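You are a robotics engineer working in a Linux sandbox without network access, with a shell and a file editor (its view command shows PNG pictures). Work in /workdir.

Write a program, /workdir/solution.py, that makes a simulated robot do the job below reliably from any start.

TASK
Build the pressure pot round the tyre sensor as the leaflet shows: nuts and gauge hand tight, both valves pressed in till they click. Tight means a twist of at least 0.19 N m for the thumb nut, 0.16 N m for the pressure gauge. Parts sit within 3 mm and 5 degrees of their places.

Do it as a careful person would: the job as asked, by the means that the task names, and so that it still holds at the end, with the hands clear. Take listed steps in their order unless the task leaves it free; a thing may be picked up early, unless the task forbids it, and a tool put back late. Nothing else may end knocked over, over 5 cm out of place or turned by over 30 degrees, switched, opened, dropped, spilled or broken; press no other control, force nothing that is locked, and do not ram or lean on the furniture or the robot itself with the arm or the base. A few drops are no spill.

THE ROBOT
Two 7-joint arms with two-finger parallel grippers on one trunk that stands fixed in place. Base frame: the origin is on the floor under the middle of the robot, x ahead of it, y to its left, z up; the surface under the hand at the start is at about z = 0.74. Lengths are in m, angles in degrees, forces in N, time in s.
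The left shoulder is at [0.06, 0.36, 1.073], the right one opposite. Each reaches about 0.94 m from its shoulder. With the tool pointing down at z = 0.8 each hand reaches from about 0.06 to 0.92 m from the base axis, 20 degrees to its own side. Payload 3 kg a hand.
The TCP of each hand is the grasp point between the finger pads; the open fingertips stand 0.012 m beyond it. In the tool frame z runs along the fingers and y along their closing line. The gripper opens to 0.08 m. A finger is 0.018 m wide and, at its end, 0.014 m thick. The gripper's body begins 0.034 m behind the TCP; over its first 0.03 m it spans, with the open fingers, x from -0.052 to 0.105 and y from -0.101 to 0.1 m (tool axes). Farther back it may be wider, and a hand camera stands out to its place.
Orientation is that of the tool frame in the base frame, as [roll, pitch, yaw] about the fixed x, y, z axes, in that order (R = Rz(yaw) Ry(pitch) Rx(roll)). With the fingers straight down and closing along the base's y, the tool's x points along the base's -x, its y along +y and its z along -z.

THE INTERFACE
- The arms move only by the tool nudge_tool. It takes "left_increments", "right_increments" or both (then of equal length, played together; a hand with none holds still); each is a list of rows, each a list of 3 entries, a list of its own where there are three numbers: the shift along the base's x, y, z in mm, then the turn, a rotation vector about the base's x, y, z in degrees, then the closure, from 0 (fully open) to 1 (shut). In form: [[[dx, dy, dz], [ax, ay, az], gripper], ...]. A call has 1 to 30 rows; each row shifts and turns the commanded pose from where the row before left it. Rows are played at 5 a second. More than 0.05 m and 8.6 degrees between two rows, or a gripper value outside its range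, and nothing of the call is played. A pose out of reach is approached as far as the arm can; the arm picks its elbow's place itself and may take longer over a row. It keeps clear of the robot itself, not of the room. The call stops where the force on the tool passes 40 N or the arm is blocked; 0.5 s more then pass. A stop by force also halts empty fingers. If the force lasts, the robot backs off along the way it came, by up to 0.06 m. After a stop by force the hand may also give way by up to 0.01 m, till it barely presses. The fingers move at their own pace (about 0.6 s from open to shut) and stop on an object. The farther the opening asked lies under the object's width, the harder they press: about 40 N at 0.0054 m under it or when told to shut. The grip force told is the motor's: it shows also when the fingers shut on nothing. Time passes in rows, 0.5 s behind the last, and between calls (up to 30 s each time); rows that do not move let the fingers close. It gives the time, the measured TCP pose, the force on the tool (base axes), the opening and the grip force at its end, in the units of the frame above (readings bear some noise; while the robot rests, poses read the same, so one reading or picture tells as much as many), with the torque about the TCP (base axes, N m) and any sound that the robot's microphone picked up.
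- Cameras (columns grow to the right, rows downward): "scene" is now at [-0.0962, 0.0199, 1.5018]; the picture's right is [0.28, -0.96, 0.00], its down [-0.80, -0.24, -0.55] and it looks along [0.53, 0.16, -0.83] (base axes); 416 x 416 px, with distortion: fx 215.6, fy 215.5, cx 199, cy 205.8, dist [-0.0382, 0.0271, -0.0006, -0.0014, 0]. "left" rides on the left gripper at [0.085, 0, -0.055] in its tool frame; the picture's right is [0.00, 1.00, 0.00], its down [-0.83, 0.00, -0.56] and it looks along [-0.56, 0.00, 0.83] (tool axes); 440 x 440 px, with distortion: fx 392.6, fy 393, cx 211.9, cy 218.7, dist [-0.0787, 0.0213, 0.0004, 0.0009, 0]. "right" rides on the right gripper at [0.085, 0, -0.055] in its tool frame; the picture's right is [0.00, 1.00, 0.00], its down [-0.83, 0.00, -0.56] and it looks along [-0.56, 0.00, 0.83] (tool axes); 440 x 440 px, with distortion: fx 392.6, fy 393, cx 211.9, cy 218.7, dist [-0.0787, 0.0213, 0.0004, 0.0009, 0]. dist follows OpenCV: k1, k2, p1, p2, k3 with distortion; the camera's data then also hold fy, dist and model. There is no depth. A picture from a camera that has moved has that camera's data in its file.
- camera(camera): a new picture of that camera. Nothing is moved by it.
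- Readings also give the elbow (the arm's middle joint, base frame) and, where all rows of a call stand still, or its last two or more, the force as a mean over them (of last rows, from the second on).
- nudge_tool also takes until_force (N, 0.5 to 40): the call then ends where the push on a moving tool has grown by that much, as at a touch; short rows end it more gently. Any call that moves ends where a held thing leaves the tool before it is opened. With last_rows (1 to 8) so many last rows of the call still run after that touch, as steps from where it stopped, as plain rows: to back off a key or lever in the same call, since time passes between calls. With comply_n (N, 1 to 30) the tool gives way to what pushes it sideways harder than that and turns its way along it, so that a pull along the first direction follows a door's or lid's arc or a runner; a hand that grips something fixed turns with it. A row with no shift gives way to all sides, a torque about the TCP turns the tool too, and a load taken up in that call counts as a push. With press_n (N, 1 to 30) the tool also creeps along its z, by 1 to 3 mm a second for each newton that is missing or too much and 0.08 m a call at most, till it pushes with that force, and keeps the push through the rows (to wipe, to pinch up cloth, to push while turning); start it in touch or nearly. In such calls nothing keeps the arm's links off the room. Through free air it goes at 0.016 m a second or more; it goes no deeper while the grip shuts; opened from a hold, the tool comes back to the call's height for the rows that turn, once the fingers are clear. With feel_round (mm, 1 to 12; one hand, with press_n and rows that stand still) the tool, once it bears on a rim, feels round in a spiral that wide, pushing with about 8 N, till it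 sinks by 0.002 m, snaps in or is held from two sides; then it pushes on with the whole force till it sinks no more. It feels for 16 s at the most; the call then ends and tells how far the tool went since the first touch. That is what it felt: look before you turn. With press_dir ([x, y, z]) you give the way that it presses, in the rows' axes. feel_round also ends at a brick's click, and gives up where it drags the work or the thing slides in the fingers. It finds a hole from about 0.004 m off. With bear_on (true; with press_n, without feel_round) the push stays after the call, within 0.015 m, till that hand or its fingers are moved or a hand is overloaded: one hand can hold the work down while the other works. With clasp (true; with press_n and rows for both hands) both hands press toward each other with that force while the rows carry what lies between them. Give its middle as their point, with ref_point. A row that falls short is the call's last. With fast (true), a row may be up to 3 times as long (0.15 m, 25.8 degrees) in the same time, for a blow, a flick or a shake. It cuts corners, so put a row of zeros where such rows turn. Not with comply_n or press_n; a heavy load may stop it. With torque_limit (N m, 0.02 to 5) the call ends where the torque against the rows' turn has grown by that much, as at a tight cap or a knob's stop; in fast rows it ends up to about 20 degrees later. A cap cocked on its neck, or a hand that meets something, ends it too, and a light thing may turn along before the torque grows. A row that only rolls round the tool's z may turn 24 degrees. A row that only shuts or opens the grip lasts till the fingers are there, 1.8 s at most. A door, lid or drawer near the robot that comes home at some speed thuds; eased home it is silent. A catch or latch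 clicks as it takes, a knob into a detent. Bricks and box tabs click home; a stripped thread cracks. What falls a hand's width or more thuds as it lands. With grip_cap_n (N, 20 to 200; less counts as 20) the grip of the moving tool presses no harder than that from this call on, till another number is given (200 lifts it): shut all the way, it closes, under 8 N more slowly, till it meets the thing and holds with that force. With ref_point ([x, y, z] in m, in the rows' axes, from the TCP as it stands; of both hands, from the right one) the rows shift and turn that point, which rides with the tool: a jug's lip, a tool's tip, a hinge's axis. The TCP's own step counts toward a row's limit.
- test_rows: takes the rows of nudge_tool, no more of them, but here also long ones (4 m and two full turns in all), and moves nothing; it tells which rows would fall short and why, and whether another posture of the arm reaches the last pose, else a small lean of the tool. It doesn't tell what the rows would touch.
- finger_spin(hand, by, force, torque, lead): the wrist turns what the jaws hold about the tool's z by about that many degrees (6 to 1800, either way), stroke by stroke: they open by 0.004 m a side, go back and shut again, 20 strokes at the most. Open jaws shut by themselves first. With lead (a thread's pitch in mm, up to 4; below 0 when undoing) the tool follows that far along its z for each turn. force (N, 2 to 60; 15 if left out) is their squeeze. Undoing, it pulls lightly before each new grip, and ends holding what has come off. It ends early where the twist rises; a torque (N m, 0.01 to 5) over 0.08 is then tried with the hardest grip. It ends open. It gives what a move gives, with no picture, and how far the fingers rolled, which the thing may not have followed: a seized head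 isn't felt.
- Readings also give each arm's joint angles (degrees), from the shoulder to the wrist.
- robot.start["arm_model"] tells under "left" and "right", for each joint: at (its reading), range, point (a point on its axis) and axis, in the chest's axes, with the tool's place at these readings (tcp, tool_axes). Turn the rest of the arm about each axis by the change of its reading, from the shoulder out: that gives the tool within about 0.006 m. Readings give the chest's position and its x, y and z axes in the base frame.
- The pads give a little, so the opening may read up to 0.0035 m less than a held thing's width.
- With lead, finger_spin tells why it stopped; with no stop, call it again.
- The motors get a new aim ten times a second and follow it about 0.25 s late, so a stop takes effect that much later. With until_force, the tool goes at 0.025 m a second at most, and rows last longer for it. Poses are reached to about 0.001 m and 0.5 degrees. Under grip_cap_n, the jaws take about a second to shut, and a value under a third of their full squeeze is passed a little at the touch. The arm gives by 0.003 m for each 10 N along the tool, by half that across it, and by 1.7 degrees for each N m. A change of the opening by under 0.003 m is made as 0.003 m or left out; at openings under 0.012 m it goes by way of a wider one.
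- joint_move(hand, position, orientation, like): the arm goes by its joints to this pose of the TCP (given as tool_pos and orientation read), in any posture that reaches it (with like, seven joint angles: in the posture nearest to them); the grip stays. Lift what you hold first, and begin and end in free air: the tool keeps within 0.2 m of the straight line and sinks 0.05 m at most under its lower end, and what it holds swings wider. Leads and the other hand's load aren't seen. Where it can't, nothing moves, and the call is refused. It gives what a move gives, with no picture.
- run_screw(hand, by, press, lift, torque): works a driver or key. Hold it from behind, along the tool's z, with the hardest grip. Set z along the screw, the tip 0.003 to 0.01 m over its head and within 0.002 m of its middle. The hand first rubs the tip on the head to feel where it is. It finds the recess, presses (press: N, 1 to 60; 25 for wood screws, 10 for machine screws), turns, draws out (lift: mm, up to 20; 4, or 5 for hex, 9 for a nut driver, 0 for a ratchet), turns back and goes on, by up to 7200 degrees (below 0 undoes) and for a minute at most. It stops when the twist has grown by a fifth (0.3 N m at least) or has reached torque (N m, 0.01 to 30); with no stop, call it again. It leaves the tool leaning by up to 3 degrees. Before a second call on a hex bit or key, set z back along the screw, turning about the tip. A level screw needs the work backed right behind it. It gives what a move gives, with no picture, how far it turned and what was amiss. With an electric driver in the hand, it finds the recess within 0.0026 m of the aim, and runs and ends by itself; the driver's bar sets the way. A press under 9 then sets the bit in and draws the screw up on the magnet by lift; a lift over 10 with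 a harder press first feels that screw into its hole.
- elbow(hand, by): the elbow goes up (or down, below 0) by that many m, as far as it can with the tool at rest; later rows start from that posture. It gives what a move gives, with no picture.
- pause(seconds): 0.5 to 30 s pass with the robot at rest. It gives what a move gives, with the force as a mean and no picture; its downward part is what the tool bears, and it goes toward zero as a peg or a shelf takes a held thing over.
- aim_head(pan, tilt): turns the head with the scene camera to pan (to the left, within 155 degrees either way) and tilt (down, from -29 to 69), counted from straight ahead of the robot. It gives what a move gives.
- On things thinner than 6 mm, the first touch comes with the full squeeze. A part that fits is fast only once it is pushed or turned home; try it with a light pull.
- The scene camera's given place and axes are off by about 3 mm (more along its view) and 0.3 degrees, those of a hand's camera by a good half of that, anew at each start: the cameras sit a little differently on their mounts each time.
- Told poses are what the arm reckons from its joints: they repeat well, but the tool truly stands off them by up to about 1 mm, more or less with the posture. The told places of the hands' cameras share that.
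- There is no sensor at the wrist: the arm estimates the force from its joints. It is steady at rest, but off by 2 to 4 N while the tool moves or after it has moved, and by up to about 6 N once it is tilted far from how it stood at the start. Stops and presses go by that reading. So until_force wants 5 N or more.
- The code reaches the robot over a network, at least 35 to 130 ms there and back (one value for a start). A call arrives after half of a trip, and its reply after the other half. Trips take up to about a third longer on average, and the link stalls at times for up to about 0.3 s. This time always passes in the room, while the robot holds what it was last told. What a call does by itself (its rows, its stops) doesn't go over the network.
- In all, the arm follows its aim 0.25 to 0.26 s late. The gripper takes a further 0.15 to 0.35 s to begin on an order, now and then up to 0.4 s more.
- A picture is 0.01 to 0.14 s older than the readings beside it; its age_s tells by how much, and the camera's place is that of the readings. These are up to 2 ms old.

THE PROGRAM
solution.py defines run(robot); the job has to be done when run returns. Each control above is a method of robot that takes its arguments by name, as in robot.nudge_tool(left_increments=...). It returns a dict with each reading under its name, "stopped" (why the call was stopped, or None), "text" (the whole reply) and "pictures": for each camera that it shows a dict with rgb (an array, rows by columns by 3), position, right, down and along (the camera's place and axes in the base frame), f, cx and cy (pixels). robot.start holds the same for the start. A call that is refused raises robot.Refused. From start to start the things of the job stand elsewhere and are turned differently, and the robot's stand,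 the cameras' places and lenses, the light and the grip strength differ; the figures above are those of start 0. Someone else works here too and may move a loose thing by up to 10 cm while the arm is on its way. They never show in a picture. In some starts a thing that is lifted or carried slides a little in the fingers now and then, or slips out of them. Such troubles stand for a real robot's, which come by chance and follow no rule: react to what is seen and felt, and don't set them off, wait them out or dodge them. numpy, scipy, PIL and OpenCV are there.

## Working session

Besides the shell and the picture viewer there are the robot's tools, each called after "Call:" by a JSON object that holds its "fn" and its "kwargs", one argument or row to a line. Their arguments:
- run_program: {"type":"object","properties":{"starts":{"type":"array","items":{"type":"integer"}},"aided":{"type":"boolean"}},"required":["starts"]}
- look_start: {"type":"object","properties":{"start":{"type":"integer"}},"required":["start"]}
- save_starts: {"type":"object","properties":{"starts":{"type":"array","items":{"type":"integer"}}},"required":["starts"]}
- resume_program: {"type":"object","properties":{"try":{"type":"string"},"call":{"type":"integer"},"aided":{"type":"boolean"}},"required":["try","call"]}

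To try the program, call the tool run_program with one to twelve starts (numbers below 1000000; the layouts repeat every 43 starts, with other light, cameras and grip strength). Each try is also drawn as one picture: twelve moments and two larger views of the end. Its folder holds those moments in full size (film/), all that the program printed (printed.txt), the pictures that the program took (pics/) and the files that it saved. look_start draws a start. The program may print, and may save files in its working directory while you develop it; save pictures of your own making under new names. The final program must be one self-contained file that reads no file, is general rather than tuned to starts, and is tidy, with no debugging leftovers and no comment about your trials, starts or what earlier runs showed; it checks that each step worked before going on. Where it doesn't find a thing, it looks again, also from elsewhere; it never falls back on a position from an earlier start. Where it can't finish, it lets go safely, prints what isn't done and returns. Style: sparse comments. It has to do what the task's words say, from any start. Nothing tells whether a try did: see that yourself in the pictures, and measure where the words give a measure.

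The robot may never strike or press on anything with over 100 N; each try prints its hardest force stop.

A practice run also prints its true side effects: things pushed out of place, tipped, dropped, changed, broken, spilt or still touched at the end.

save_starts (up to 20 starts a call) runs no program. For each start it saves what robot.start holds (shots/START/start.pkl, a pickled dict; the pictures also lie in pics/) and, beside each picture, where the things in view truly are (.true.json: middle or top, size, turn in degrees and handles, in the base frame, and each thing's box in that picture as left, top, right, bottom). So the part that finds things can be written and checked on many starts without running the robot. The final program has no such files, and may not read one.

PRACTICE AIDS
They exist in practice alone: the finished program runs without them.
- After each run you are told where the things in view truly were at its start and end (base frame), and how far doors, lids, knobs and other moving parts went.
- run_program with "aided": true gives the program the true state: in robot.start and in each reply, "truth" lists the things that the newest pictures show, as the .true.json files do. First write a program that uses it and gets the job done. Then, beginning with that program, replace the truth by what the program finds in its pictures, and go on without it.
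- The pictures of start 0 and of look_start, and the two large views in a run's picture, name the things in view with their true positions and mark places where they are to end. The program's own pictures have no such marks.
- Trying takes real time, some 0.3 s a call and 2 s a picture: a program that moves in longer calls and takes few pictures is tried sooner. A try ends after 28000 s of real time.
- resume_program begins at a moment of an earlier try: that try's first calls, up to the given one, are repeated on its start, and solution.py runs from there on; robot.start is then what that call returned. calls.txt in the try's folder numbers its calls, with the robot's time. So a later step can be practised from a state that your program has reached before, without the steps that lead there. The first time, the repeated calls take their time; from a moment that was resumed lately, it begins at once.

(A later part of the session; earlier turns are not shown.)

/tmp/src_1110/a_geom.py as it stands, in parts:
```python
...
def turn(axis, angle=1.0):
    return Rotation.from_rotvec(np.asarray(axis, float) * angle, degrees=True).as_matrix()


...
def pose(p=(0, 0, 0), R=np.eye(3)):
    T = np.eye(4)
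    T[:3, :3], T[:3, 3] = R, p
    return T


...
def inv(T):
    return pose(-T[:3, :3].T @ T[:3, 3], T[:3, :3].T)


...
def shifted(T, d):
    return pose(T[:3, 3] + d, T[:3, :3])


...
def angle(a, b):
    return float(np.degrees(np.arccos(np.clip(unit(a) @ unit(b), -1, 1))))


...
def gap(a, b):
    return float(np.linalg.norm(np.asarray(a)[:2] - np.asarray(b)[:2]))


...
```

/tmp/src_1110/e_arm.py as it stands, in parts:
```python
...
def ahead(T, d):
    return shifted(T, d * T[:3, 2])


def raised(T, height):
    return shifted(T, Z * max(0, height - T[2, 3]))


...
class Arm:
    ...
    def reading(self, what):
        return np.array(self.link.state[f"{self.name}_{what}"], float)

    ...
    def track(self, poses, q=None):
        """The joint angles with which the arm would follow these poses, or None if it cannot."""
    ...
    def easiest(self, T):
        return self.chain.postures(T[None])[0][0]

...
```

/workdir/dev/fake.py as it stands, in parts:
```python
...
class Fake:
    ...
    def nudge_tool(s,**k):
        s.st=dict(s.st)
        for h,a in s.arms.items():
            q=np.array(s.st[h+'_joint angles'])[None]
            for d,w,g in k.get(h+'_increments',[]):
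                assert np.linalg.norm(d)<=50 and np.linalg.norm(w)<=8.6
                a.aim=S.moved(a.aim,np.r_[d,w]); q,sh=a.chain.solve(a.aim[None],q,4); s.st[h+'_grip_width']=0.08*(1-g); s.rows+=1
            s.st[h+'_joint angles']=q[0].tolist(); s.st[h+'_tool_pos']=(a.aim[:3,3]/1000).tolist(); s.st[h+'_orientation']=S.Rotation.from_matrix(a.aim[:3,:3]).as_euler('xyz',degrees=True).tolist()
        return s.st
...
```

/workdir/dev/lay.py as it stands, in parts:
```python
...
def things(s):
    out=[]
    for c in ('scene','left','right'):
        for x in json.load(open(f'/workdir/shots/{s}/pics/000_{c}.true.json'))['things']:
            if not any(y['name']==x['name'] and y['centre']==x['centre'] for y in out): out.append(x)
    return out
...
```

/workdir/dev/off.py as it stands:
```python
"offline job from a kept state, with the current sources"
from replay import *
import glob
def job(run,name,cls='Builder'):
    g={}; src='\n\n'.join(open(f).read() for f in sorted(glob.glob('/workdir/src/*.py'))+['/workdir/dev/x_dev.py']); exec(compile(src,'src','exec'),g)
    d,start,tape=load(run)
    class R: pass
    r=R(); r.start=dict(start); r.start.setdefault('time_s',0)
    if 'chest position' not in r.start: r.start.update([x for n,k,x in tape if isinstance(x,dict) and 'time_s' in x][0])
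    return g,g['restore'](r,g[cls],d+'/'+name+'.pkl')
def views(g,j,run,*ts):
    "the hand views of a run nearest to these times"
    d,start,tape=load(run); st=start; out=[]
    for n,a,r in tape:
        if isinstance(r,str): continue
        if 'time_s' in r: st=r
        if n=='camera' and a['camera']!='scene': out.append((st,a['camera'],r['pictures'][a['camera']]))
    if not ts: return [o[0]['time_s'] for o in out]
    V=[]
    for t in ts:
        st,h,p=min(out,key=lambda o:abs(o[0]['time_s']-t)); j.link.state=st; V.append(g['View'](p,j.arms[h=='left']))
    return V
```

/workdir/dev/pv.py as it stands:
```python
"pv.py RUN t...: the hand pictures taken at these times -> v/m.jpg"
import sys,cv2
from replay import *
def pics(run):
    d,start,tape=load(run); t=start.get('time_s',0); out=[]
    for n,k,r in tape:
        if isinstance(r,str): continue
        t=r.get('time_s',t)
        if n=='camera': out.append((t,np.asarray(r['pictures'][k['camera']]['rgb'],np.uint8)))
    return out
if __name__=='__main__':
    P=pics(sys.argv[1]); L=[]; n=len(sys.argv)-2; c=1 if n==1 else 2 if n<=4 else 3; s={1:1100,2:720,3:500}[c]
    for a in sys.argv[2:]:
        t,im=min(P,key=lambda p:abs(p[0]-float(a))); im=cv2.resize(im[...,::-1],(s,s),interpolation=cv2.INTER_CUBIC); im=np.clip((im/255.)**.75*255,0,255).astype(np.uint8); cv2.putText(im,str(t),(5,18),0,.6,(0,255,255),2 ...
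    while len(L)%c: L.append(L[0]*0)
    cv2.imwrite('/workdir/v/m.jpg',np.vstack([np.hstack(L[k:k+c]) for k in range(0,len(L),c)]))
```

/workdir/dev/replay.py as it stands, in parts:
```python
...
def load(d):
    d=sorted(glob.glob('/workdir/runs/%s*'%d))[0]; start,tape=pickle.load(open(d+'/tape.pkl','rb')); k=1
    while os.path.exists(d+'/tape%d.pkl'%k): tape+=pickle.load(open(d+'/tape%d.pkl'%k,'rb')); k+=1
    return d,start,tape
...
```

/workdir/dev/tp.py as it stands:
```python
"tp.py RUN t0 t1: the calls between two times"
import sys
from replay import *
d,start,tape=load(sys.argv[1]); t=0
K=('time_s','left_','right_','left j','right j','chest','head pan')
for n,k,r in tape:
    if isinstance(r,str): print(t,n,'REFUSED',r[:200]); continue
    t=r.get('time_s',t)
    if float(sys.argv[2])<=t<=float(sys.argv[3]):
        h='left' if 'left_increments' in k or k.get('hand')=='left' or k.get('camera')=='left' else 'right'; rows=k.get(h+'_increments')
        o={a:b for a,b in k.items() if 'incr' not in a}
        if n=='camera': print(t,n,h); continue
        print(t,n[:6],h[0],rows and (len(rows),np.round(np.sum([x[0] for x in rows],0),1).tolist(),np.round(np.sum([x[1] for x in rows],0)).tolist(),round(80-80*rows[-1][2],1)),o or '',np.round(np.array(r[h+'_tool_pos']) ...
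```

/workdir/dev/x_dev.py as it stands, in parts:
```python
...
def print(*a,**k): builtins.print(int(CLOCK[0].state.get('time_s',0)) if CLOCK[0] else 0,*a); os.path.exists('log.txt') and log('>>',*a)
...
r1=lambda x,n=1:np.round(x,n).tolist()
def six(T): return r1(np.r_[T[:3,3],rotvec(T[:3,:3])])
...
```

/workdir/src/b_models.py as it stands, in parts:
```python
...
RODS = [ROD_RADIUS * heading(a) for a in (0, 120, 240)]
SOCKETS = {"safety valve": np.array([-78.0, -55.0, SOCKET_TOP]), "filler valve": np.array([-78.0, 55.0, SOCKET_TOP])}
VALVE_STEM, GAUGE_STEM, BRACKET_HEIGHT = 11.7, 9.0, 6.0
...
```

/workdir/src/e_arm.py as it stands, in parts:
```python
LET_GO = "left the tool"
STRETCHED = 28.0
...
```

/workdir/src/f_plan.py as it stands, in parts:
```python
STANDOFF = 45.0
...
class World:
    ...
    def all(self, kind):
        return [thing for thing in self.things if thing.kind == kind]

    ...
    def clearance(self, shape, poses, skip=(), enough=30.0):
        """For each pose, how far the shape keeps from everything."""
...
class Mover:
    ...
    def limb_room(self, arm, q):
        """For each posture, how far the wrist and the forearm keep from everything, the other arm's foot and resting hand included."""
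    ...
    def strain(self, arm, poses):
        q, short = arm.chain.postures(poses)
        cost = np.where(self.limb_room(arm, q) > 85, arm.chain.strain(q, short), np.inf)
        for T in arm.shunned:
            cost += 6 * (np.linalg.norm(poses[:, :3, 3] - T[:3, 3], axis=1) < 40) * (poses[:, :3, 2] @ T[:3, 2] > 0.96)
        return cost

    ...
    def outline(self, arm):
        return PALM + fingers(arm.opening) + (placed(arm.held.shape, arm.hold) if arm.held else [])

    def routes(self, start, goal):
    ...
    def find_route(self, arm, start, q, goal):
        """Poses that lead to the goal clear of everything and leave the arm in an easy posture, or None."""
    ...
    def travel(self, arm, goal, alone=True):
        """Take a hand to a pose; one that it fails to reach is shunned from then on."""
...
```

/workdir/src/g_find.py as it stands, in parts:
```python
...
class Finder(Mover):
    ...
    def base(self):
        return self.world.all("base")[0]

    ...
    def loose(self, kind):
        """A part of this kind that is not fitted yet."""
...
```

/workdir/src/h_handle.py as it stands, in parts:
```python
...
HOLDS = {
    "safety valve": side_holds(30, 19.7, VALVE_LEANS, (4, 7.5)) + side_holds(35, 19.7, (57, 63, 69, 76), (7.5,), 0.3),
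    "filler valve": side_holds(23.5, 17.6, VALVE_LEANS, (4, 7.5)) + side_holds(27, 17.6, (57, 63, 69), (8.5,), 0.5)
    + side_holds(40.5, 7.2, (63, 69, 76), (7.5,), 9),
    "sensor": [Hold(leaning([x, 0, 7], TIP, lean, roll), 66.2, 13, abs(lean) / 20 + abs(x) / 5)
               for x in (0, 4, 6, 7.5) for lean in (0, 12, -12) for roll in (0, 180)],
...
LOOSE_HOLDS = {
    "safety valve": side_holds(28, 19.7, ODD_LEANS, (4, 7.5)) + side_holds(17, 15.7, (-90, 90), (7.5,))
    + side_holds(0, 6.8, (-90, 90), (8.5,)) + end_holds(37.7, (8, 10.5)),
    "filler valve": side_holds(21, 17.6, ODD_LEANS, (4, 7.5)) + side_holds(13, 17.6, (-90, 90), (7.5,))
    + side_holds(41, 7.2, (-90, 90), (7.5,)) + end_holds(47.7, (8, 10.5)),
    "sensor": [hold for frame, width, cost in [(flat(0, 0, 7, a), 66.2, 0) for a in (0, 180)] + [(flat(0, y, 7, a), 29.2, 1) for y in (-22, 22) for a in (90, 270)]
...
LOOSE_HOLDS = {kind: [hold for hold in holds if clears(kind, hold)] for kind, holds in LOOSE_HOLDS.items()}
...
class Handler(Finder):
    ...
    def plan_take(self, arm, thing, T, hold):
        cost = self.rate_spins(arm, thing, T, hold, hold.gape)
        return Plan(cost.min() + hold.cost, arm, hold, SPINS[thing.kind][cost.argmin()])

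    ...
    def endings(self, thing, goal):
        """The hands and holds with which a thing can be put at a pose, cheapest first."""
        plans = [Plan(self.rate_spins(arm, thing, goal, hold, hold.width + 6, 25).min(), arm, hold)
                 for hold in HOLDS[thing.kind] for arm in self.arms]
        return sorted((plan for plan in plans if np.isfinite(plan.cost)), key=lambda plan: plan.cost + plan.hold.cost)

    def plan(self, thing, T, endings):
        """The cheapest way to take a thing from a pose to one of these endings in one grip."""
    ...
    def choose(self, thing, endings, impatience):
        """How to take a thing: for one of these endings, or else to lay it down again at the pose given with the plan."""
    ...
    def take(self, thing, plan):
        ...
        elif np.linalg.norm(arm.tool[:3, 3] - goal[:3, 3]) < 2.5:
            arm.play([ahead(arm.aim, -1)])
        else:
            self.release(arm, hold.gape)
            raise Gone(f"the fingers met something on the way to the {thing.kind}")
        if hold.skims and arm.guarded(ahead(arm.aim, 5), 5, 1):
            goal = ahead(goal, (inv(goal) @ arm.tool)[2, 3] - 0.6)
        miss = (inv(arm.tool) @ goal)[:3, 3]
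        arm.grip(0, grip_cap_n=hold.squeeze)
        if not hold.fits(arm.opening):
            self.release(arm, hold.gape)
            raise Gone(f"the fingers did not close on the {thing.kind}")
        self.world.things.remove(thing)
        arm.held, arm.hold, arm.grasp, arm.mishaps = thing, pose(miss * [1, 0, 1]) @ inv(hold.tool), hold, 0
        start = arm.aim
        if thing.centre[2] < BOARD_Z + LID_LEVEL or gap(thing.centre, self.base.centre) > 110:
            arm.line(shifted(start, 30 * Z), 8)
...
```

```bash
cd /workdir/runs; grep -h "STEP" 043_start119/log.txt | tr '\n' ';'; echo; grep -h "STEP" 043_start126/log.txt | tr '\n' ';'; echo; grep -h "STEP" 043_start122/log.txt | tr '\n' ';'; echo; sed -n 1,45p 043_start122/log.txt | cut -c1-200; grep -n -B14 -A12 "no way there" 043_start126/log.txt | cut -c1-220; grep -h "wring\|spin" 043_start1{19,22,26}/log.txt | cut -c1-200
```

```text
  40 STEP 0 safety valve; 127 STEP 1 filler valve; 285 STEP 2 sensor; 386 STEP 3 seal; 447 STEP 4 tube; 495 STEP 5 seal; 542 STEP 6 lid; 598 STEP 7 washer; 651 STEP 8 washer; 691 STEP 9 washer; 758 STEP 10 nut;1016 STEP 11 nut;1232 STEP 12 nut;1430 STEP 13 nut;1469 STEP 14 nut;1490 STEP 15 nut;1521 STEP 16 gauge;1649 STEP 17 gauge;
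  51 STEP 0 safety valve; 152 STEP 1 filler valve; 253 STEP 2 sensor; 352 STEP 3 seal; 417 STEP 4 tube; 471 STEP 5 seal; 519 STEP 6 lid; 575 STEP 7 washer; 625 STEP 8 washer; 678 STEP 9 washer; 727 STEP 10 nut; 939 STEP 11 nut;1159 STEP 12 nut;1488 STEP 13 nut;1507 STEP 14 nut;1523 STEP 15 nut;1545 STEP 16 gauge;1675 STEP 17 gauge;
  45 STEP 0 safety valve; 226 STEP 1 filler valve; 390 STEP 2 sensor; 441 STEP 3 seal; 493 STEP 4 tube; 545 STEP 5 seal; 598 STEP 6 lid; 666 STEP 7 washer; 719 STEP 8 washer; 764 STEP 9 washer; 807 STEP 10 nut;1052 STEP 11 nut;1287 STEP 12 nut;1490 STEP 13 nut;1518 STEP 14 nut;1533 STEP 15 nut;1557 STEP 16 gauge;1679 STEP 17 gauge;
  26 leaflet 1.0 [891.6, 16.2, 740.0, -0.0, -0.0, -3.8] [887.6, 23.2, 0.0, 0.0, 0.0, -3.8]
  45 measure base 0.84 0.81 [644.3, 41.8, 750.6, -0.2, 0.1, 1.3]
  45 versus 
  45 STEP 0 safety valve
  57 measure safety valve 0.88 0.65 [517.1, -192.1, 757.3, -14.1, -81.4, -3.1]
  57 versus 
  61 confirm 0.92 1.4 0.71
  72 fetched left 4.3 open 18.5 [6.7, 0.0, 33.4, -0.0, -117.0, -0.0]
  78 jump [40.0, 25.0, 21.0, 96.0, -58.0, 103.0, -47.0] [40.0, 26.0, 21.0, 96.0, -58.0, 103.0, -47.0] [-0.1, 0.0, 0.7, 0.0, -0.1, -0.1] 
  80 grip 0.78 [-1.8, -0.1, 0.5, -0.0, -0.9, -0.0] 18.5
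  80 base 0.82 [-0.1, 0.5, -0.2, 0.0, 0.0, 0.1]
  81 grip 0.78 [-1.1, -0.2, 0.9, 0.1, 2.9, 0.2] 18.5
  81 base 0.83 [0.0, -0.3, 0.4, -0.0, 0.0, -0.0]
  86 lower True [-0.1, -0.0, 10.6] [-2.6, 0.5, 1.1]
 103 feel the left tool went since the first touch: [0.0017, 0.0009, -0.005]
 103 depth 5.5
 111 base 0.75 [0.2, 0.5, -0.6, 0.1, -0.1, -0.0]
 111 lean 0.11 [-0.8, -0.8, 0.0] [-0.1, 0.0, 5.4, 0.6, 1.9, -0.0]
 111 >> safety valve: the safety valve does not stand in its socket
 111 TROUBLE press_home < see_through
 117 base 0.8 [0.1, -0.3, 0.1, 0.1, -0.1, 0.0]
 138 measure safety valve 0.0 0.14 [577.7, -28.7, 804.1, 170.7, -6.9, 4.3]
 143 search 0 [(0.77, [495.9, 20.1, 762.1, -82.7, -46.8, 0.0])]
 148 measure safety valve 0.73 0.59 [495.2, 20.0, 756.7, -71.3, -46.6, -8.3]
 148 versus 
 160 confirm 0.91 2.3 0.67
 169 fetched left 7.8 open 18.1 [7.3, 0.0, 36.8, -0.0, -104.0, -0.0]
 176 jump [-5.0, -1.0, 56.0, 136.0, -108.0, 54.0, -43.0] [3.0, -1.0, 49.0, 136.0, -108.0, 54.0, -43.0] [-0.7, 0.2, -0.2, -0.1, -0.0, -0.2] 
 178 grip 0.74 [-1.8, -0.1, -0.2, -0.2, -0.8, -0.8] 18.1
 178 base 0.78 [0.1, 0.1, 0.1, -0.1, 0.1, -0.1]
 179 grip 0.73 [-0.3, -0.0, 0.2, -0.1, -0.2, -0.3] 18.1
 179 base 0.78 [-0.0, -0.2, 0.1, -0.0, 0.0, -0.0]
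 183 lower True [0.1, 0.5, 6.9] [-0.5, -0.3, 0.1]
 200 feel the left tool went since the first touch: [-0.0004, -0.0002, -0.0024]
 200 depth 3.4
 203 short [-5.3, -3.0, 1.4, -0.9, -0.5, 0.6] None
 210 base 0.69 [0.0, 0.3, -0.0, 0.0, -0.1, 0.1]
 210 lean 0.6 [0.6, -0.1, 0.0] [0.2, -0.0, 5.0, -0.3, -1.2, -0.0]
 218 touch [0.7, -0.7, 7.0] [0.1, 0.0, 0.7]
 224 heard snap
 224 push 3 18.7 6 [0.2, -0.1, 1.3] [-0.2, 0.8, 16.7]
 226 STEP 1 filler valve
 234 elbow 67.4 [14.0, 34.0, 24.0, 109.0, -20.0, 41.0, -101.0] [24.0, 32.0, 13.0, 109.0, -10.0, 40.0, -107.0] [0.5, -0.4, -0.5, -0.3, -0.2, -0.1]
 247 measure filler valve 0.88 0.62 [541.4, -435.0, 748.0, -5.9, -88.8, -0.6]
 247 versus 
190- 986 roll [0.0, 0.4, 4.5] [0.2, -1.8, 4.1] 23.3
191- 987 roll [0.3, 0.1, 4.3] [-3.3, -1.5, 6.2] 23.3
192- 989 roll [0.3, -0.2, 4.0] [-1.0, -0.6, 2.9] 23.3
193- 990 pull 4.0 4.0 [0.5, 0.8, -1.4]
194-1056 spin [-0.4, -0.9, 18.0] [0.5, 0.8, -0.5] fingers rolled: 940.0 | strokes: 6
195-1120 spin [0.3, -0.5, 15.0] [1.3, 0.4, -0.8] fingers rolled: 900.0 | strokes: 6
196-1146 spin [0.3, -0.2, 14.3] [1.5, 1.6, -0.5] fingers rolled: 98.0 | strokes: 3 | stopped: the twist at the wrist rose to the torque asked for
197-1159 base 0.67 [-0.4, 0.0, -1.3, 0.0, 0.0, -0.1]
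198-1159 inspect 0.53 [0.7, 0.2, 0.0, 1.3, -2.9, 0.0] 
199-1159 STEP 12 nut
200-1166 elbow 36.0 [19.0, 40.0, 32.0, 108.0, -9.0, 70.0, 26.0] [25.0, 39.0, 26.0, 107.0, -5.0, 70.0, 23.0] [0.7, -0.6, -0.4, 0.5, 0.1, 0.1]
201-1168 measure nut 0.63 0.55 [348.2, -25.5, 750.7, 14.1, -90.7, -6.4]
202-1168 versus 
203-1168 restage inf 8.7 [348.2, -25.5, 750.7, 126.7, 5.2, -123.0]
204:1191 >> nut: the right hand finds no way there
205-1191 TROUBLE travel < take < pick_up < fetch < bring
206-1202 base 0.7 [-0.1, -0.5, 0.2, -0.1, -0.0, -0.1]
207-1215 measure nut 0.66 0.62 [347.7, -25.6, 751.6, 7.2, -89.0, 0.1]
208-1215 versus 
209-1215 restage inf 8.9 [347.7, -25.6, 751.6, 124.1, 5.1, -125.7]
210-1236 short [-3.0, 3.0, 0.8, -0.1, -0.2, -0.4] None
211-1244 confirm 0.75 0.5 0.63
212-1254 fetched right 8.9 open 23.3 [-7.9, 0.0, 14.7, 0.0, 118.0, 0.0]
213-1260 jump [20.0, 12.0, 10.0, 115.0, 65.0, 72.0, -123.0] [17.0, 12.0, 14.0, 115.0, 65.0, 71.0, -123.0] [0.1, 0.2, 0.1, -0.0, -0.0, -0.2] 
214-1261 grip 0.62 [-0.1, -0.1, 0.4, 0.1, 1.8, -0.1] 23.3
215-1279 elbow 30.7 [1.0, 41.0, 29.0, 89.0, -3.0, 85.0, 30.0] [13.0, 38.0, 14.0, 88.0, 6.0, 85.0, 25.0] [0.7, 0.9, -0.7, -0.0, -0.2, 0.3]
216-1282 measure nut 0.81 0.62 [535.8, 72.5, 839.1, -0.1, -0.3, -0.1]
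 922 spin [-1.1, -0.0, 19.2] [-1.3, 1.3, 1.5] fingers rolled: 940.0 | strokes: 6
 984 spin [-1.5, -0.6, 16.7] [0.6, 0.9, 0.6] fingers rolled: 900.0 | strokes: 6
1007 spin [-0.7, 0.1, 16.4] [-0.9, 0.8, 1.7] fingers rolled: 85.0 | strokes: 3 | stopped: the twist at the wrist rose to the torque asked for
1130 spin [0.7, 0.5, 19.3] [1.2, 2.0, -0.9] fingers rolled: 930.0 | strokes: 6
1193 spin [1.5, 0.4, 17.5] [0.0, 1.8, -1.6] fingers rolled: 900.0 | strokes: 6
1218 spin [0.6, -0.7, 17.6] [0.5, 1.3, -2.2] fingers rolled: 98.0 | strokes: 3 | stopped: the twist at the wrist rose to the torque asked for
1338 spin [-1.5, 0.1, 18.6] [0.1, 1.5, 2.4] fingers rolled: 940.0 | strokes: 6
1399 spin [-1.9, 0.0, 16.0] [1.7, 2.0, 1.2] fingers rolled: 900.0 | strokes: 6
1421 spin [-2.1, 0.3, 15.5] [0.1, 0.6, 1.5] fingers rolled: 64.0 | strokes: 3 | stopped: the twist at the wrist rose to the torque asked for
1444 wring 0.15 0.18 [1.1, 2.1, 1.5] 
1451 wring 0.08 -0.08 [-0.7, 1.4, 0.8] 
1455 wring 0.25 0.24 [1.8, 0.9, 0.9] 
1460 wring 0.08 -0.08 [-1.3, -1.0, 1.1] 
1465 wring 0.47 0.41 [0.6, -0.5, 0.9] 
1481 wring 0.22 0.1 [0.0, 1.3, 2.6] 
1486 wring 0.39 0.35 [-0.3, 1.5, 1.5] 
1502 wring 0.15 0.14 [0.4, 0.3, 3.1] 
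1507 wring 0.27 0.29 [0.5, 1.2, 2.1] 
1512 wring 0.17 0.0 [0.3, 0.5, 2.8] 
1516 wring 0.29 0.05 [-0.5, 1.0, 1.3] 
1641 spin [-0.4, 0.1, 37.1] [0.4, 1.5, -2.6] fingers rolled: 804.0 | strokes: 7 | stopped: the twist at the wrist rose to the torque asked for
1662 wring 0.3 0.38 [-0.4, 1.2, 0.5] 
 954 spin [0.1, 0.0, 20.4] [-0.8, 0.6, 2.2] fingers rolled: 920.0 | strokes: 6
1017 spin [-0.0, -0.2, 18.3] [-0.3, 1.0, -0.1] fingers rolled: 900.0 | strokes: 6
1043 spin [-0.3, 0.1, 18.4] [0.0, -0.9, 0.3] fingers rolled: 149.0 | strokes: 3 | stopped: the twist at the wrist rose to the torque asked for
1190 spin [0.9, -0.9, 18.7] [1.9, -0.2, 2.6] fingers rolled: 930.0 | strokes: 6
1252 spin [1.0, -0.2, 15.7] [1.1, 0.7, -0.9] fingers rolled: 900.0 | strokes: 6
1278 spin [0.9, -0.9, 15.7] [1.1, 0.2, -0.2] fingers rolled: 64.0 | strokes: 3 | stopped: the twist at the wrist rose to the torque asked for
1394 spin [0.9, 0.0, 19.1] [1.6, 0.6, 0.7] fingers rolled: 940.0 | strokes: 6
1457 spin [0.8, 0.2, 17.1] [1.7, 0.5, 0.9] fingers rolled: 900.0 | strokes: 6
1481 spin [1.0, -0.4, 16.6] [0.0, -0.6, 2.1] fingers rolled: 56.0 | strokes: 2 | stopped: the twist at the wrist rose to the torque asked for
1502 wring 0.19 0.37 [0.9, 0.6, 1.1] 
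1508 wring -0.09 -0.13 [1.0, 0.4, -0.5] 
1514 wring 0.39 0.48 [0.7, 0.7, 0.1] 
1528 wring 0.45 0.47 [1.2, 0.0, 0.7] 
1548 wring -0.1 -0.14 [0.3, -0.8, 1.1] 
1553 wring 0.38 0.35 [0.5, 1.3, 0.5] 
1670 spin [0.1, 0.3, 37.7] [1.2, -1.2, -0.1] fingers rolled: 805.0 | strokes: 7 | stopped: the twist at the wrist rose to the torque asked for
1692 wring 0.25 0.44 [0.7, -0.3, 0.7] 
 842 spin [-0.3, -1.2, 21.5] [-2.3, -1.2, -1.5] fingers rolled: 940.0 | strokes: 6
 905 spin [-0.3, -0.5, 20.8] [-0.9, -1.6, 0.3] fingers rolled: 900.0 | strokes: 6
 931 spin [-0.8, -0.4, 20.7] [-1.1, -1.5, -1.8] fingers rolled: 125.0 | strokes: 3 | stopped: the twist at the wrist rose to the torque asked for
1056 spin [-0.4, -0.9, 18.0] [0.5, 0.8, -0.5] fingers rolled: 940.0 | strokes: 6
1120 spin [0.3, -0.5, 15.0] [1.3, 0.4, -0.8] fingers rolled: 900.0 | strokes: 6
1146 spin [0.3, -0.2, 14.3] [1.5, 1.6, -0.5] fingers rolled: 98.0 | strokes: 3 | stopped: the twist at the wrist rose to the torque asked for
1392 spin [0.1, -0.3, 21.0] [-1.7, -1.8, -1.9] fingers rolled: 940.0 | strokes: 6
1456 spin [-0.5, -0.5, 19.4] [-1.2, -2.6, -2.0] fingers rolled: 900.0 | strokes: 6
1479 spin [-0.5, -0.4, 19.0] [-2.4, -2.4, -2.8] fingers rolled: 64.0 | strokes: 3 | stopped: the twist at the wrist rose to the torque asked for
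1502 wring 0.28 0.26 [-1.4, -1.5, -2.5] 
1519 wring 0.32 0.29 [-1.6, -1.1, -2.1] 
1535 wring 0.03 -0.07 [-0.9, -2.4, -2.2] 
1540 wring 0.29 0.24 [-0.9, -2.7, -2.5] 
1666 spin [0.4, 0.3, 34.5] [0.9, 0.2, -1.2] fingers rolled: 815.0 | strokes: 7 | stopped: the twist at the wrist rose to the torque asked for
1690 wring 0.25 0.2 [1.0, 1.1, -1.2] 
```

```bash
cd /workdir/dev; export PYTHONPATH=.:$PYTHONPATH; cat fake.py | head -70; cat > /tmp/s1.py <<'EOF'
from replay import *
import glob,os
for d in sorted(glob.glob('/workdir/runs/0[34]*_start*')):
    run=os.path.basename(d)
    if not os.path.exists(d+'/tape.pkl') or int(run[:3])<33: continue
    try: _,start,tape=load(run)
    except Exception as e: print(run,'x'); continue
    t0=None; n=0; out=[]
    for name,k,r in tape:
        if isinstance(r,str) or 'time_s' not in r: continue
        for h in('left','right'):
            if h+'_increments' in k and k.get('grip_cap_n') and k[h+'_increments'][-1][2]==1 and r[h+'_grip_width']>0.003: t0=(r['time_s'],h,r[h+'_tool_pos']); n+=1
        if 'left the tool' in (r['stopped'] or '') and t0 and name!='pause':
            out.append('%.0fs +%.1fs z%.0f d%.0f'%(r['time_s'],r['time_s']-t0[0],r[t0[1]+'_tool_pos'][2]*1e3,1e3*np.linalg.norm(np.subtract(r[t0[1]+'_tool_pos'],t0[2]))))
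    print(run,n,out)
EOF
timeout 500 python3 /tmp/s1.py
```

```text
"a crude stand-in robot for dry runs of the motion code"
import pickle,json,numpy as np,time,sys
sys.path.insert(0,'/workdir'); import solution as S
class Fake:
    class Refused(Exception): pass
    def __init__(s,k):
        s.start=pickle.load(open(f'/workdir/shots/{k}/start.pkl','rb')); s.truth=json.load(open(f'/workdir/shots/{k}/pics/000_scene.true.json'))['things']; s.start['truth']=s.truth
        s.st={a:b for a,b in s.start.items()}; l=S.Link(s); s.arms={h:S.Arm(l,h) for h in('left','right')}; s.rows=0
    def nudge_tool(s,**k):
        s.st=dict(s.st)
        for h,a in s.arms.items():
            q=np.array(s.st[h+'_joint angles'])[None]
            for d,w,g in k.get(h+'_increments',[]):
                assert np.linalg.norm(d)<=50 and np.linalg.norm(w)<=8.6
                a.aim=S.moved(a.aim,np.r_[d,w]); q,sh=a.chain.solve(a.aim[None],q,4); s.st[h+'_grip_width']=0.08*(1-g); s.rows+=1
            s.st[h+'_joint angles']=q[0].tolist(); s.st[h+'_tool_pos']=(a.aim[:3,3]/1000).tolist(); s.st[h+'_orientation']=S.Rotation.from_matrix(a.aim[:3,:3]).as_euler('xyz',degrees=True).tolist()
        return s.st
    def joint_move(s,hand,position,orientation,like):
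        print('joint_move'); s.arms[hand].aim=S.pose(np.array(position)*1000,S.Rotation.from_euler('xyz',orientation,degrees=True).as_matrix()); s.st[hand+'_joint angles']=like; return s.nudge_tool()
    def aim_head(s,**k): return s.st
    def camera(s,camera):
        p=dict(s.start['pictures'][camera])
        if camera!='scene':
            C=s.arms[camera].aim@S.MOUNT; p.update(position=C[:3,3]/1000,right=C[:3,0],down=C[:3,1],along=C[:3,2])
        return {'pictures':{camera:p},'truth':s.truth}
if __name__=='__main__':
    for k in sys.argv[1:]:
        t=time.time(); f=Fake(int(k)); S.run(f); print(k,f.rows,time.time()-t)
033_start44 6 []
033_start45 6 []
033_start48 4 []
033_start52 1 []
034_start87 14 []
034_start88 16 ['218s +2.9s z788 d66', '789s +4.8s z899 d220']
034_start91 10 []
034_start95 0 []
035_start1 18 ['304s +3.0s z889 d118', '490s +3.2s z909 d152']
035_start3 0 []
035_start91 18 []
035_start95 19 ['477s +3.5s z950 d149']
037_start24 4 []
037_start3 13 []
037_start31 4 []
037_start6 5 []
038_start10 6 []
038_start13 5 []
038_start25 5 []
038_start3 8 []
038_start30 3 []
038_start31 3 []
038_start4 6 []
038_start7 3 []
039_start18 31 []
039_start31 29 ['275s +6.1s z831 d323', '400s +5.5s z838 d229', '722s +3.4s z900 d158', '1056s +4.0s z900 d143']
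039_start37 8 ['86s +5.8s z1039 d271', '284s +3.4s z967 d200', '442s +1.6s z797 d30', '530s +3.2s z860 d100']
039_start38 27 ['94s +3.8s z1010 d243']
040_start16 17 ['1043s +29.4s z925 d392']
040_start22 16 ['1044s +31.4s z927 d388']
040_start37 12 ['413s +1.5s z800 d31', '787s +4.3s z902 d210']
040_start41 17 ['476s +1.3s z802 d31', '574s +1.4s z812 d30', '1130s +30.5s z933 d403']
041_start14 29 ['807s +1.5s z814 d31']
041_start26 25 []
041_start27 21 ['576s +1.5s z828 d30', '958s +4.7s z945 d141']
041_start7 14 []
042_start11 31 []
042_start17 13 []
042_start34 18 ['126s +3.0s z908 d141']
042_start5 24 ['294s +3.3s z954 d186', '338s +4.1s z1061 d292', '1127s +3.0s z930 d125']
043_start107 1 ['114s +11.5s z1081 d548']
043_start119 29 []
043_start122 25 []
043_start126 21 []
```

```bash
cd /workdir/dev; export PYTHONPATH=.:$PYTHONPATH; cat > kin.py <<'EOF'
"kinematic stand-in for offline travel tests"
from off import *
def emulate(g,j,run,t):
    d,start,tape=load(run); st=[r for n,a,r in tape if isinstance(r,dict) and r.get('time_s',1e9)<=t+.05][-1]
    j.link.state=dict(st); L=[]
    for a in j.arms: a.aim=a.tool
    def put(a,T,q):
        s=j.link.state=dict(j.link.state); s[a.name+'_tool_pos']=T[:3,3]/1e3; s[a.name+'_orientation']=g['Rotation'].from_matrix(T[:3,:3]).as_euler('xyz',degrees=True); s[a.name+'_joint angles']=q; s['stopped']=None; L.append(T); return s
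    def call(name,**k):
        if name=='nudge_tool':
            a=j.arms['left_increments' in k]; T=a.aim; P=[]
            for d,w,c in k[a.name+'_increments']: T=g['moved'](T,np.r_[d,w]); P.append(T)
            L.extend(P); q=a.track(P); print('   rows',a.name,len(P),g['r1'](T[:3,3],0),'zmax %.0f'%max(U[2,3] for U in P),'lean %.0f'%g['angle'](T[:3,2],-g['Z'])); return put(a,T,q[-1])
        a=j.arms[k['hand']=='left']
        if name=='elbow': return put(a,a.aim,a.easiest(a.aim))
        T=g['pose'](1e3*np.array(k['position']),g['Rotation'].from_euler('xyz',k['orientation'],degrees=True).as_matrix()); print('   jump',g['r1'](T[:3,3],0)); return put(a,T,np.array(k['like']))
    j.link.call=call; return L
EOF
cat > /tmp/k1.py <<'EOF'
from kin import *
import time
R='043_start107'
g,j=job(R,'k00_step'); globals().update({k:v for k,v in g.items() if k not in('job','run','views')})
emulate(g,j,R,103.7)
th=j.world.all('safety valve')[0]; th.T=pose((308.8, 8.8, 765.2),turn((-148.6, 18.6, 86.3)))
print('board',six(j.world.board),'brink',six(j.world.brink),'leaflet',six(j.world.leaflet))
E=j.endings(th,j.base.T@pose(SOCKETS[th.kind]-VALVE_STEM*Z)); t=time.time(); plan,final=j.choose(th,E,0); print(time.time()-t)
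arm=plan.arm; print(arm.name,plan.hold.width,six(plan.hold.tool),six(final))
holds=HOLDS[th.kind]+LOOSE_HOLDS[th.kind]
for p in sorted((j.plan_take(a,th,th.T,h) for h in holds for a in j.arms),key=lambda p:p.cost)[:14]: print(p.arm.name,r1(p.cost),p.hold.width,p.hold.gape,six(p.hold.tool))
j.world.things.remove(th); arm.held,arm.hold,arm.grasp=th,inv(plan.hold.tool),plan.hold
goal=shifted(final@inv(arm.hold),20*Z); print('goal',six(goal),angle(goal[:3,2],-Z),r1(arm.joints,0),r1(arm.easiest(goal),0))
print('route',bool(j.find_route(arm,arm.aim,arm.joints,goal)))
for height,back in itertools.product((1060,1010),(60,0,120,-60)):
    over=shifted(raised(goal,height),-back*X); print(height,back,j.strain(arm,over[None]),r1(arm.easiest(over),0),bool(j.find_route(arm,over,arm.easiest(over),goal)))
try: j.travel(arm,goal)
except Trouble as e: print(e)
EOF
OFFLINE=1 python3 /tmp/k1.py
```

```text
0 REPLAY OFF right [-182.5, 144.4, 26.3, -0.0, 0.0, 0.0]
0 REPLAY OFF left [-330.3, 52.1, -150.6, 1.3, 4.9, 30.0]
103 board [462.3, 46.2, 751.0, -0.0, 0.0, 0.5] brink [250.3, 35.8, 740.0, 0.0, 0.0, -0.2] leaflet [658.1, 18.8, 740.0, 0.0, 0.0, 0.1]
restage inf 11.0 [308.8, 8.8, 765.2, -148.6, 18.6, 86.3]
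103 25.575705766677856
103 right 6.8 [-8.5, 0.0, 0.0, 0.0, 90.0, 0.0] [454.4, 221.0, 760.7, -127.3, 0.0, 127.3]
103 right 5.2 6.8 20.8 [-8.5, 0.0, 0.0, 0.0, 90.0, 0.0]
103 right 6.5 6.8 12.8 [-8.5, 0.0, 0.0, 0.0, 90.0, 0.0]
103 right 7.4 15.7 21.7 [-7.5, 0.0, 17.0, 0.0, 90.0, 0.0]
103 left 7.5 6.8 12.8 [-8.5, 0.0, 0.0, 0.0, 90.0, 0.0]
103 left 7.6 6.8 20.8 [-8.5, 0.0, 0.0, 0.0, 90.0, 0.0]
103 right 7.6 15.7 29.7 [-7.5, 0.0, 17.0, 0.0, 90.0, 0.0]
103 right 8.1 19.7 33.7 [-7.5, 0.0, 28.0, 0.0, 90.0, 0.0]
103 right 9.4 19.7 25.7 [-7.5, 0.0, 28.0, 0.0, 90.0, 0.0]
103 left 9.9 15.7 21.7 [-7.5, 0.0, 17.0, 0.0, 90.0, 0.0]
103 left 14.0 15.7 29.7 [-7.5, 0.0, 17.0, 0.0, 90.0, 0.0]
103 left 14.7 19.7 33.7 [-7.5, 0.0, 28.0, 0.0, 90.0, 0.0]
103 left 16.0 19.7 25.7 [-7.5, 0.0, 28.0, 0.0, 90.0, 0.0]
103 right 17.0 6.8 12.8 [8.5, 0.0, 0.0, -0.0, -90.0, -0.0]
103 right 17.1 6.8 20.8 [8.5, 0.0, 0.0, -0.0, -90.0, -0.0]
103 goal [454.4, 221.0, 789.2, 180.0, -0.0, 0.0] 0.00011459665254114654 [40.0, 18.0, 19.0, 143.0, -75.0, 34.0, -39.0] [40.0, 51.0, 19.0, 88.0, -20.0, 45.0, -113.0]
103 route False
103 1060 60 [0.] [31.0, 26.0, 35.0, 90.0, -16.0, 69.0, -111.0] False
103 1060 0 [0.] [33.0, 32.0, 30.0, 79.0, -16.0, 73.0, -115.0] False
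103 1060 120 [0.] [30.0, 21.0, 40.0, 97.0, -15.0, 67.0, -106.0] False
103 1060 -60 [0.] [35.0, 40.0, 26.0, 66.0, -17.0, 78.0, -120.0] False
103 1010 60 [0.] [32.0, 28.0, 33.0, 94.0, -17.0, 63.0, -110.0] False
103 1010 0 [0.] [33.0, 34.0, 29.0, 84.0, -17.0, 67.0, -115.0] False
103 1010 120 [0.] [31.0, 24.0, 38.0, 101.0, -17.0, 61.0, -105.0] False
103 1010 -60 [0.] [35.0, 41.0, 25.0, 71.0, -17.0, 72.0, -120.0] False
   rows right 9 [304.0, 9.0, 1060.0] zmax 1060 lean 29
   rows right 21 [360.0, -440.0, 1080.0] zmax 1080 lean 0
   rows right 1 [360.0, -440.0, 1080.0] zmax 1080 lean 0
103 the right hand finds no way there
```

```bash
cd /workdir/dev; export PYTHONPATH=.:$PYTHONPATH; python3 pv.py 043_start107 43 62 94.8 >/dev/null; python3 tp.py 043_start126 1160 1192 | cut -c1-200; cat > /tmp/k2.py <<'EOF'
from kin import *
import time
R='043_start126'
g,j=job(R,'k12_step'); globals().update({k:v for k,v in g.items() if k not in('job','run','views')})
emulate(g,j,R,1168.9)
th=j.loose('nut'); th.T=pose((348.2, -25.5, 750.7),turn((126.7, 5.2, -123.0)))
E=j.endings(th,j.base.T@pose(RODS[2]+92*Z)); t=time.time(); plan,final=j.choose(th,E,0); print(time.time()-t)
arm=plan.arm; print(arm.name,plan.hold.width,six(plan.hold.tool),six(final))
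goal=ahead(th.T@pose(R=plan.spin)@plan.hold.tool,-STANDOFF); print('goal',six(goal),angle(goal[:3,2],-Z),r1(arm.joints,0),r1(arm.easiest(goal),0))
print('route',bool(j.find_route(arm,arm.aim,arm.joints,goal)), j.world.clearance(j.outline(arm),[goal]))
for height,back in itertools.product((1060,1010,960),(60,0,120,-60)):
    over=shifted(raised(goal,height),-back*X); print(height,back,j.strain(arm,over[None]),r1(arm.easiest(over),0),bool(j.find_route(arm,over,arm.easiest(over),goal)),j.world.clearance(j.outline(arm),[over]))
try: j.travel(arm,goal)
except Trouble as e: print(e)
EOF
OFFLINE=1 python3 /tmp/k2.py
```

```text
1164.4 nudge_ l (10, [-108.0, -206.0, -109.4], [11.0, 39.0, -28.0], 80.0)  [374.6, -46.8, 810.0] F [-1.1, -2.0, -0.2] Tz -0.23 w 79.5 0.0 
1164.4 camera left
1166.0 elbow l None {'hand': 'left', 'by': 0.0360361422214437} [374.2, -46.7, 809.9] F [-1.2, -2.0, -0.3] Tz -0.34 w 79.5 0.1 
1168.3 nudge_ l (7, [-37.7, 20.0, 11.7], [-10.0, -39.0, 28.0], 80.0)  [336.9, -26.2, 821.6] F [-0.8, -1.4, -1.0] Tz 0.05 w 79.5 0.1 
1168.3 camera left
1186.0 nudge_ l (14, [23.5, 466.7, 258.4], [0.0, 5.0, 0.0], 80.0)  [360.0, 439.5, 1081.0] F [-1.3, -1.9, -2.2] Tz -0.02 w 79.5 0.1 
1186.9 nudge_ r (1, [0.0, 0.0, 0.0], [-0.0, -0.0, -0.0], 80.0)  [359.2, -439.7, 1080.7] F [0.9, 1.2, -0.1] Tz -0.11 w 79.5 0.0 
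1191.5 nudge_ r (1, [0.0, 0.0, 0.0], [-0.0, -0.0, -0.0], 80.0)  [359.2, -439.7, 1080.7] F [0.9, 1.3, -0.1] Tz -0.12 w 79.5 0.0 
0 REPLAY OFF right [-244.7, 289.5, -18.6, 0.0, -0.0, -0.0]
0 REPLAY OFF left [-1.9, 102.6, -88.8, 0.0, 5.0, 0.1]
restage inf 8.7 [348.2, -25.5, 750.7, 126.7, 5.2, -123.0]
1168 10.627132892608643
1168 right 25.2 [-6.7, 0.0, 16.5, 0.0, 132.0, 0.0] [535.9, 73.7, 839.3, 0.0, 0.0, 120.0]
1168 goal [300.6, -29.4, 789.4, -165.3, -6.9, -66.3] 43.69593020670849 [3.0, -47.0, -16.0, 157.0, -13.0, 70.0, -3.0] [7.0, 27.0, 52.0, 152.0, -114.0, 56.0, -26.0]
1168 route True [30.]
1168 1060 60 [2.21893589] [30.0, -51.0, 47.0, 165.0, -8.0, 35.0, -108.0] False [30.]
1168 1060 0 [1.87371315] [21.0, -43.0, 44.0, 163.0, -17.0, 26.0, -109.0] False [30.]
1168 1060 120 [2.18479587] [38.0, -57.0, 51.0, 165.0, -1.0, 44.0, -106.0] False [30.]
1168 1060 -60 [1.26957408] [11.0, -35.0, 42.0, 159.0, -27.0, 20.0, -107.0] False [30.]
1168 1010 60 [2.76296899] [26.0, -46.0, 53.0, 168.0, -12.0, 27.0, -101.0] False [30.]
1168 1010 0 [2.40051935] [14.0, -40.0, 51.0, 165.0, -22.0, 19.0, -100.0] False [30.]
1168 1010 120 [2.78579929] [36.0, -51.0, 56.0, 168.0, -4.0, 36.0, -99.0] False [30.]
1168 1010 -60 [2.24464481] [1.0, -32.0, 52.0, 160.0, -37.0, 13.0, -96.0] False [30.]
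1168 960 60 [3.19118602] [17.0, -42.0, 63.0, 170.0, -16.0, 18.0, -92.0] False [30.]
1168 960 0 [3.81650065] [1.0, -37.0, 64.0, 166.0, -29.0, 10.0, -90.0] False [30.]
1168 960 120 [inf] [30.0, -46.0, 65.0, 170.0, -7.0, 28.0, -91.0] False [30.]
1168 960 -60 [3.94078618] [-16.0, -31.0, 67.0, 159.0, -51.0, 6.0, -80.0] False [30.]
   rows left 14 [360.0, 440.0, 1080.0] zmax 1080 lean 0
   rows right 1 [359.0, -440.0, 1081.0] zmax 1081 lean 0
   rows right 1 [359.0, -440.0, 1081.0] zmax 1081 lean 0
1168 the right hand finds no way there
```

```bash
cd /workdir/dev; export PYTHONPATH=.:$PYTHONPATH; cat >> /tmp/k1.py <<'EOF'
over=raised(goal,1010); shape=j.outline(arm); route=next(j.routes(over,goal))
print(r1(j.world.clearance(shape,route+[goal],[th]))); path=arm.track(route,arm.easiest(over)); print(None if path is None else (r1(j.limb_room(arm,path),0),r1(path[-1],0)))
print([(t.kind,r1(t.centre,0)) for t in j.world.things if gap(t.centre,goal[:3,3])<200])
EOF
sed -i 's/^try: j.travel(arm,goal)$/try: pass/' /tmp/k1.py; OFFLINE=1 python3 /tmp/k1.py | tail -3
cat > /tmp/k3.py <<'EOF'
from kin import *
import glob,os,pickle
for R in ('043_start119','043_start122','043_start126','041_start7','041_start14','041_start26','041_start27','039_start18'):
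    d,start,tape=load(R); ks=sorted((pickle.load(open(f,'rb'))['time'],os.path.basename(f)[:-4]) for f in glob.glob(d+'/k*_step.pkl')); cur=None
    ok=[(n,a,r) for n,a,r in tape if isinstance(r,dict) and 'time_s' in r]
    for i,(n,a,r) in enumerate(ok):
        if n!='joint_move' or i+1>=len(ok): continue
        name=[k for t,k in ks if t<=r['time_s']]
        if not name: continue
        if cur!=name[-1]:
            cur=name[-1]
            import io,contextlib
            with contextlib.redirect_stdout(io.StringIO()): g,j=job(R,cur)
            globals().update({k:v for k,v in g.items() if k not in('job','run','views')})
        arm=j.arms[a['hand']=='left']; j.link.state=ok[i+1][2]; goal=arm.tool; real=arm.joints
        j.link.state=ok[i-2][2]; arm.aim=arm.tool; arm.held=None
        near=min(j.world.things,key=lambda t:np.linalg.norm(t.centre-arm.aim[:3,3])); held=arm.reading('grasp_force')>10
        if held: j.world.things.remove(near)
        route=j.find_route(arm,arm.aim,arm.joints,goal)
        if held: j.world.things.append(near)
        q=arm.track(route)[-1] if route else None
        print(R,int(r['time_s']),'held' if held else '    ','lean %.0f->%.0f'%(angle(arm.aim[:3,2],-Z),angle(goal[:3,2],-Z)),'none' if not route else ('n %d zmax %.0f'%(len(route),max(T[2,3] for T in route)),'dq',r1(q-real,0),'strain',r1(arm.chain.strain(np.array([q,real]),np.zeros(2)))))
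EOF
OFFLINE=1 timeout 550 python3 /tmp/k3.py | cut -c1-200
```

```text
103 [30.0, 30.0, 30.0, 30.0, 16.4, 15.5, 15.5]
103 ([114.0, 113.0, 113.0, 113.0, 113.0, 113.0, 113.0], [37.0, 52.0, 23.0, 87.0, -25.0, 46.0, -111.0])
103 [('base', [463.0, 47.0, 776.0]), ('seal', [394.0, 376.0, 761.0]), ('seal', [544.0, 377.0, 761.0]), ('tube', [577.0, 233.0, 778.0]), ('sensor', [322.0, 194.0, 763.0]), ('nut', [337.0, 61.0, 761.0])]
70 043_start119 78 held lean 23->76 none
230 043_start119 236 held lean 20->69 none
376 043_start119 382      lean 1->34 none
798 043_start119 805 held lean 25->24 none
1521 043_start119 1528      lean 0->0 none
72 043_start122 78 held lean 20->63 ('n 17 zmax 824', 'dq', [15.0, -1.0, -20.0, 1.0, 13.0, -9.0, -4.0], 'strain', [0.0, 0.0])
169 043_start122 176 held lean 6->76 ('n 18 zmax 827', 'dq', [45.0, -9.0, -45.0, -3.0, 15.0, -20.0, 15.0], 'strain', [0.0, 0.2])
325 043_start122 332 held lean 21->69 ('n 17 zmax 860', 'dq', [138.0, 101.0, -130.0, 3.0, -21.0, 31.0, -10.0], 'strain', [0.0, 1.5])
666 043_start122 679      lean 5->22 none
96 043_start126 103 held lean 26->57 none
193 043_start126 200 held lean 18->69 none
290 043_start126 300 held lean 12->12 none
1254 043_start126 1260 held lean 28->62 ('n 20 zmax 900', 'dq', [-25.0, 9.0, 30.0, 2.0, -21.0, -13.0, 9.0], 'strain', [0.0, 0.0])
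87 041_start7 93 held lean 8->75 none
218 041_start7 225 held lean 20->69 ('n 35 zmax 1010', 'dq', [-24.0, 2.0, 24.0, -1.0, -3.0, -9.0, -7.0], 'strain', [0.0, 0.0])
656 041_start7 662      lean 0->43 ('n 21 zmax 1068', 'dq', [-9.0, -10.0, 16.0, 4.0, 20.0, 5.0, -29.0], 'strain', [7.8, inf])
81 041_start14 86 held lean 15->69 ('n 11 zmax 823', 'dq', [34.0, -4.0, -39.0, 1.0, 18.0, -20.0, -4.0], 'strain', [0.0, 0.0])
178 041_start14 185 held lean 33->57 none
479 041_start14 484 held lean 9->0 ('n 8 zmax 900', 'dq', [-29.0, 6.0, 29.0, -1.0, -19.0, 3.0, 13.0], 'strain', [0.0, 0.0])
1722 041_start14 1733      lean 5->42 ('n 7 zmax 848', 'dq', [14.0, -2.0, -21.0, 1.0, 16.0, -7.0, -6.0], 'strain', [0.0, 0.0])
108 041_start26 117 held lean 26->57 none
232 041_start26 243 held lean 30->63 none
514 041_start26 518 held lean 15->0 ('n 4 zmax 797', 'dq', [-5.0, 2.0, 6.0, -1.0, -6.0, 2.0, 4.0], 'strain', [0.0, 0.0])
140 041_start27 151 held lean 7->76 none
253 041_start27 260 held lean 13->76 ('n 18 zmax 900', 'dq', [163.0, 120.0, -159.0, -2.0, -20.0, 10.0, 11.0], 'strain', [0.0, 1.8])
322 041_start27 357      lean 5->0 none
359 041_start27 367      lean 0->0 none
430 041_start27 440 held lean 21->69 none
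604 041_start27 610      lean 5->5 none
809 041_start27 813 held lean 17->1 ('n 11 zmax 900', 'dq', [-7.0, 1.0, 8.0, -0.0, -6.0, 1.0, 4.0], 'strain', [0.0, 0.0])
1629 041_start27 1639      lean 5->44 ('n 6 zmax 849', 'dq', [-10.0, -0.0, 13.0, 1.0, -8.0, -4.0, 4.0], 'strain', [0.0, 0.0])
92 039_start18 97 held lean 24->53 ('n 16 zmax 860', 'dq', [38.0, -1.0, -45.0, -1.0, 19.0, -23.0, 5.0], 'strain', [0.0, 0.0])
142 039_start18 152 held lean 8->76 ('n 43 zmax 900', 'dq', [-42.0, 18.0, 46.0, -3.0, -16.0, -29.0, -11.0], 'strain', [0.0, 0.0])
224 039_start18 260      lean 5->0 none
341 039_start18 347 held lean 27->63 ('n 26 zmax 950', 'dq', [4.0, -1.0, -4.0, -0.0, 1.0, -2.0, 1.0], 'strain', [0.0, 0.0])
```

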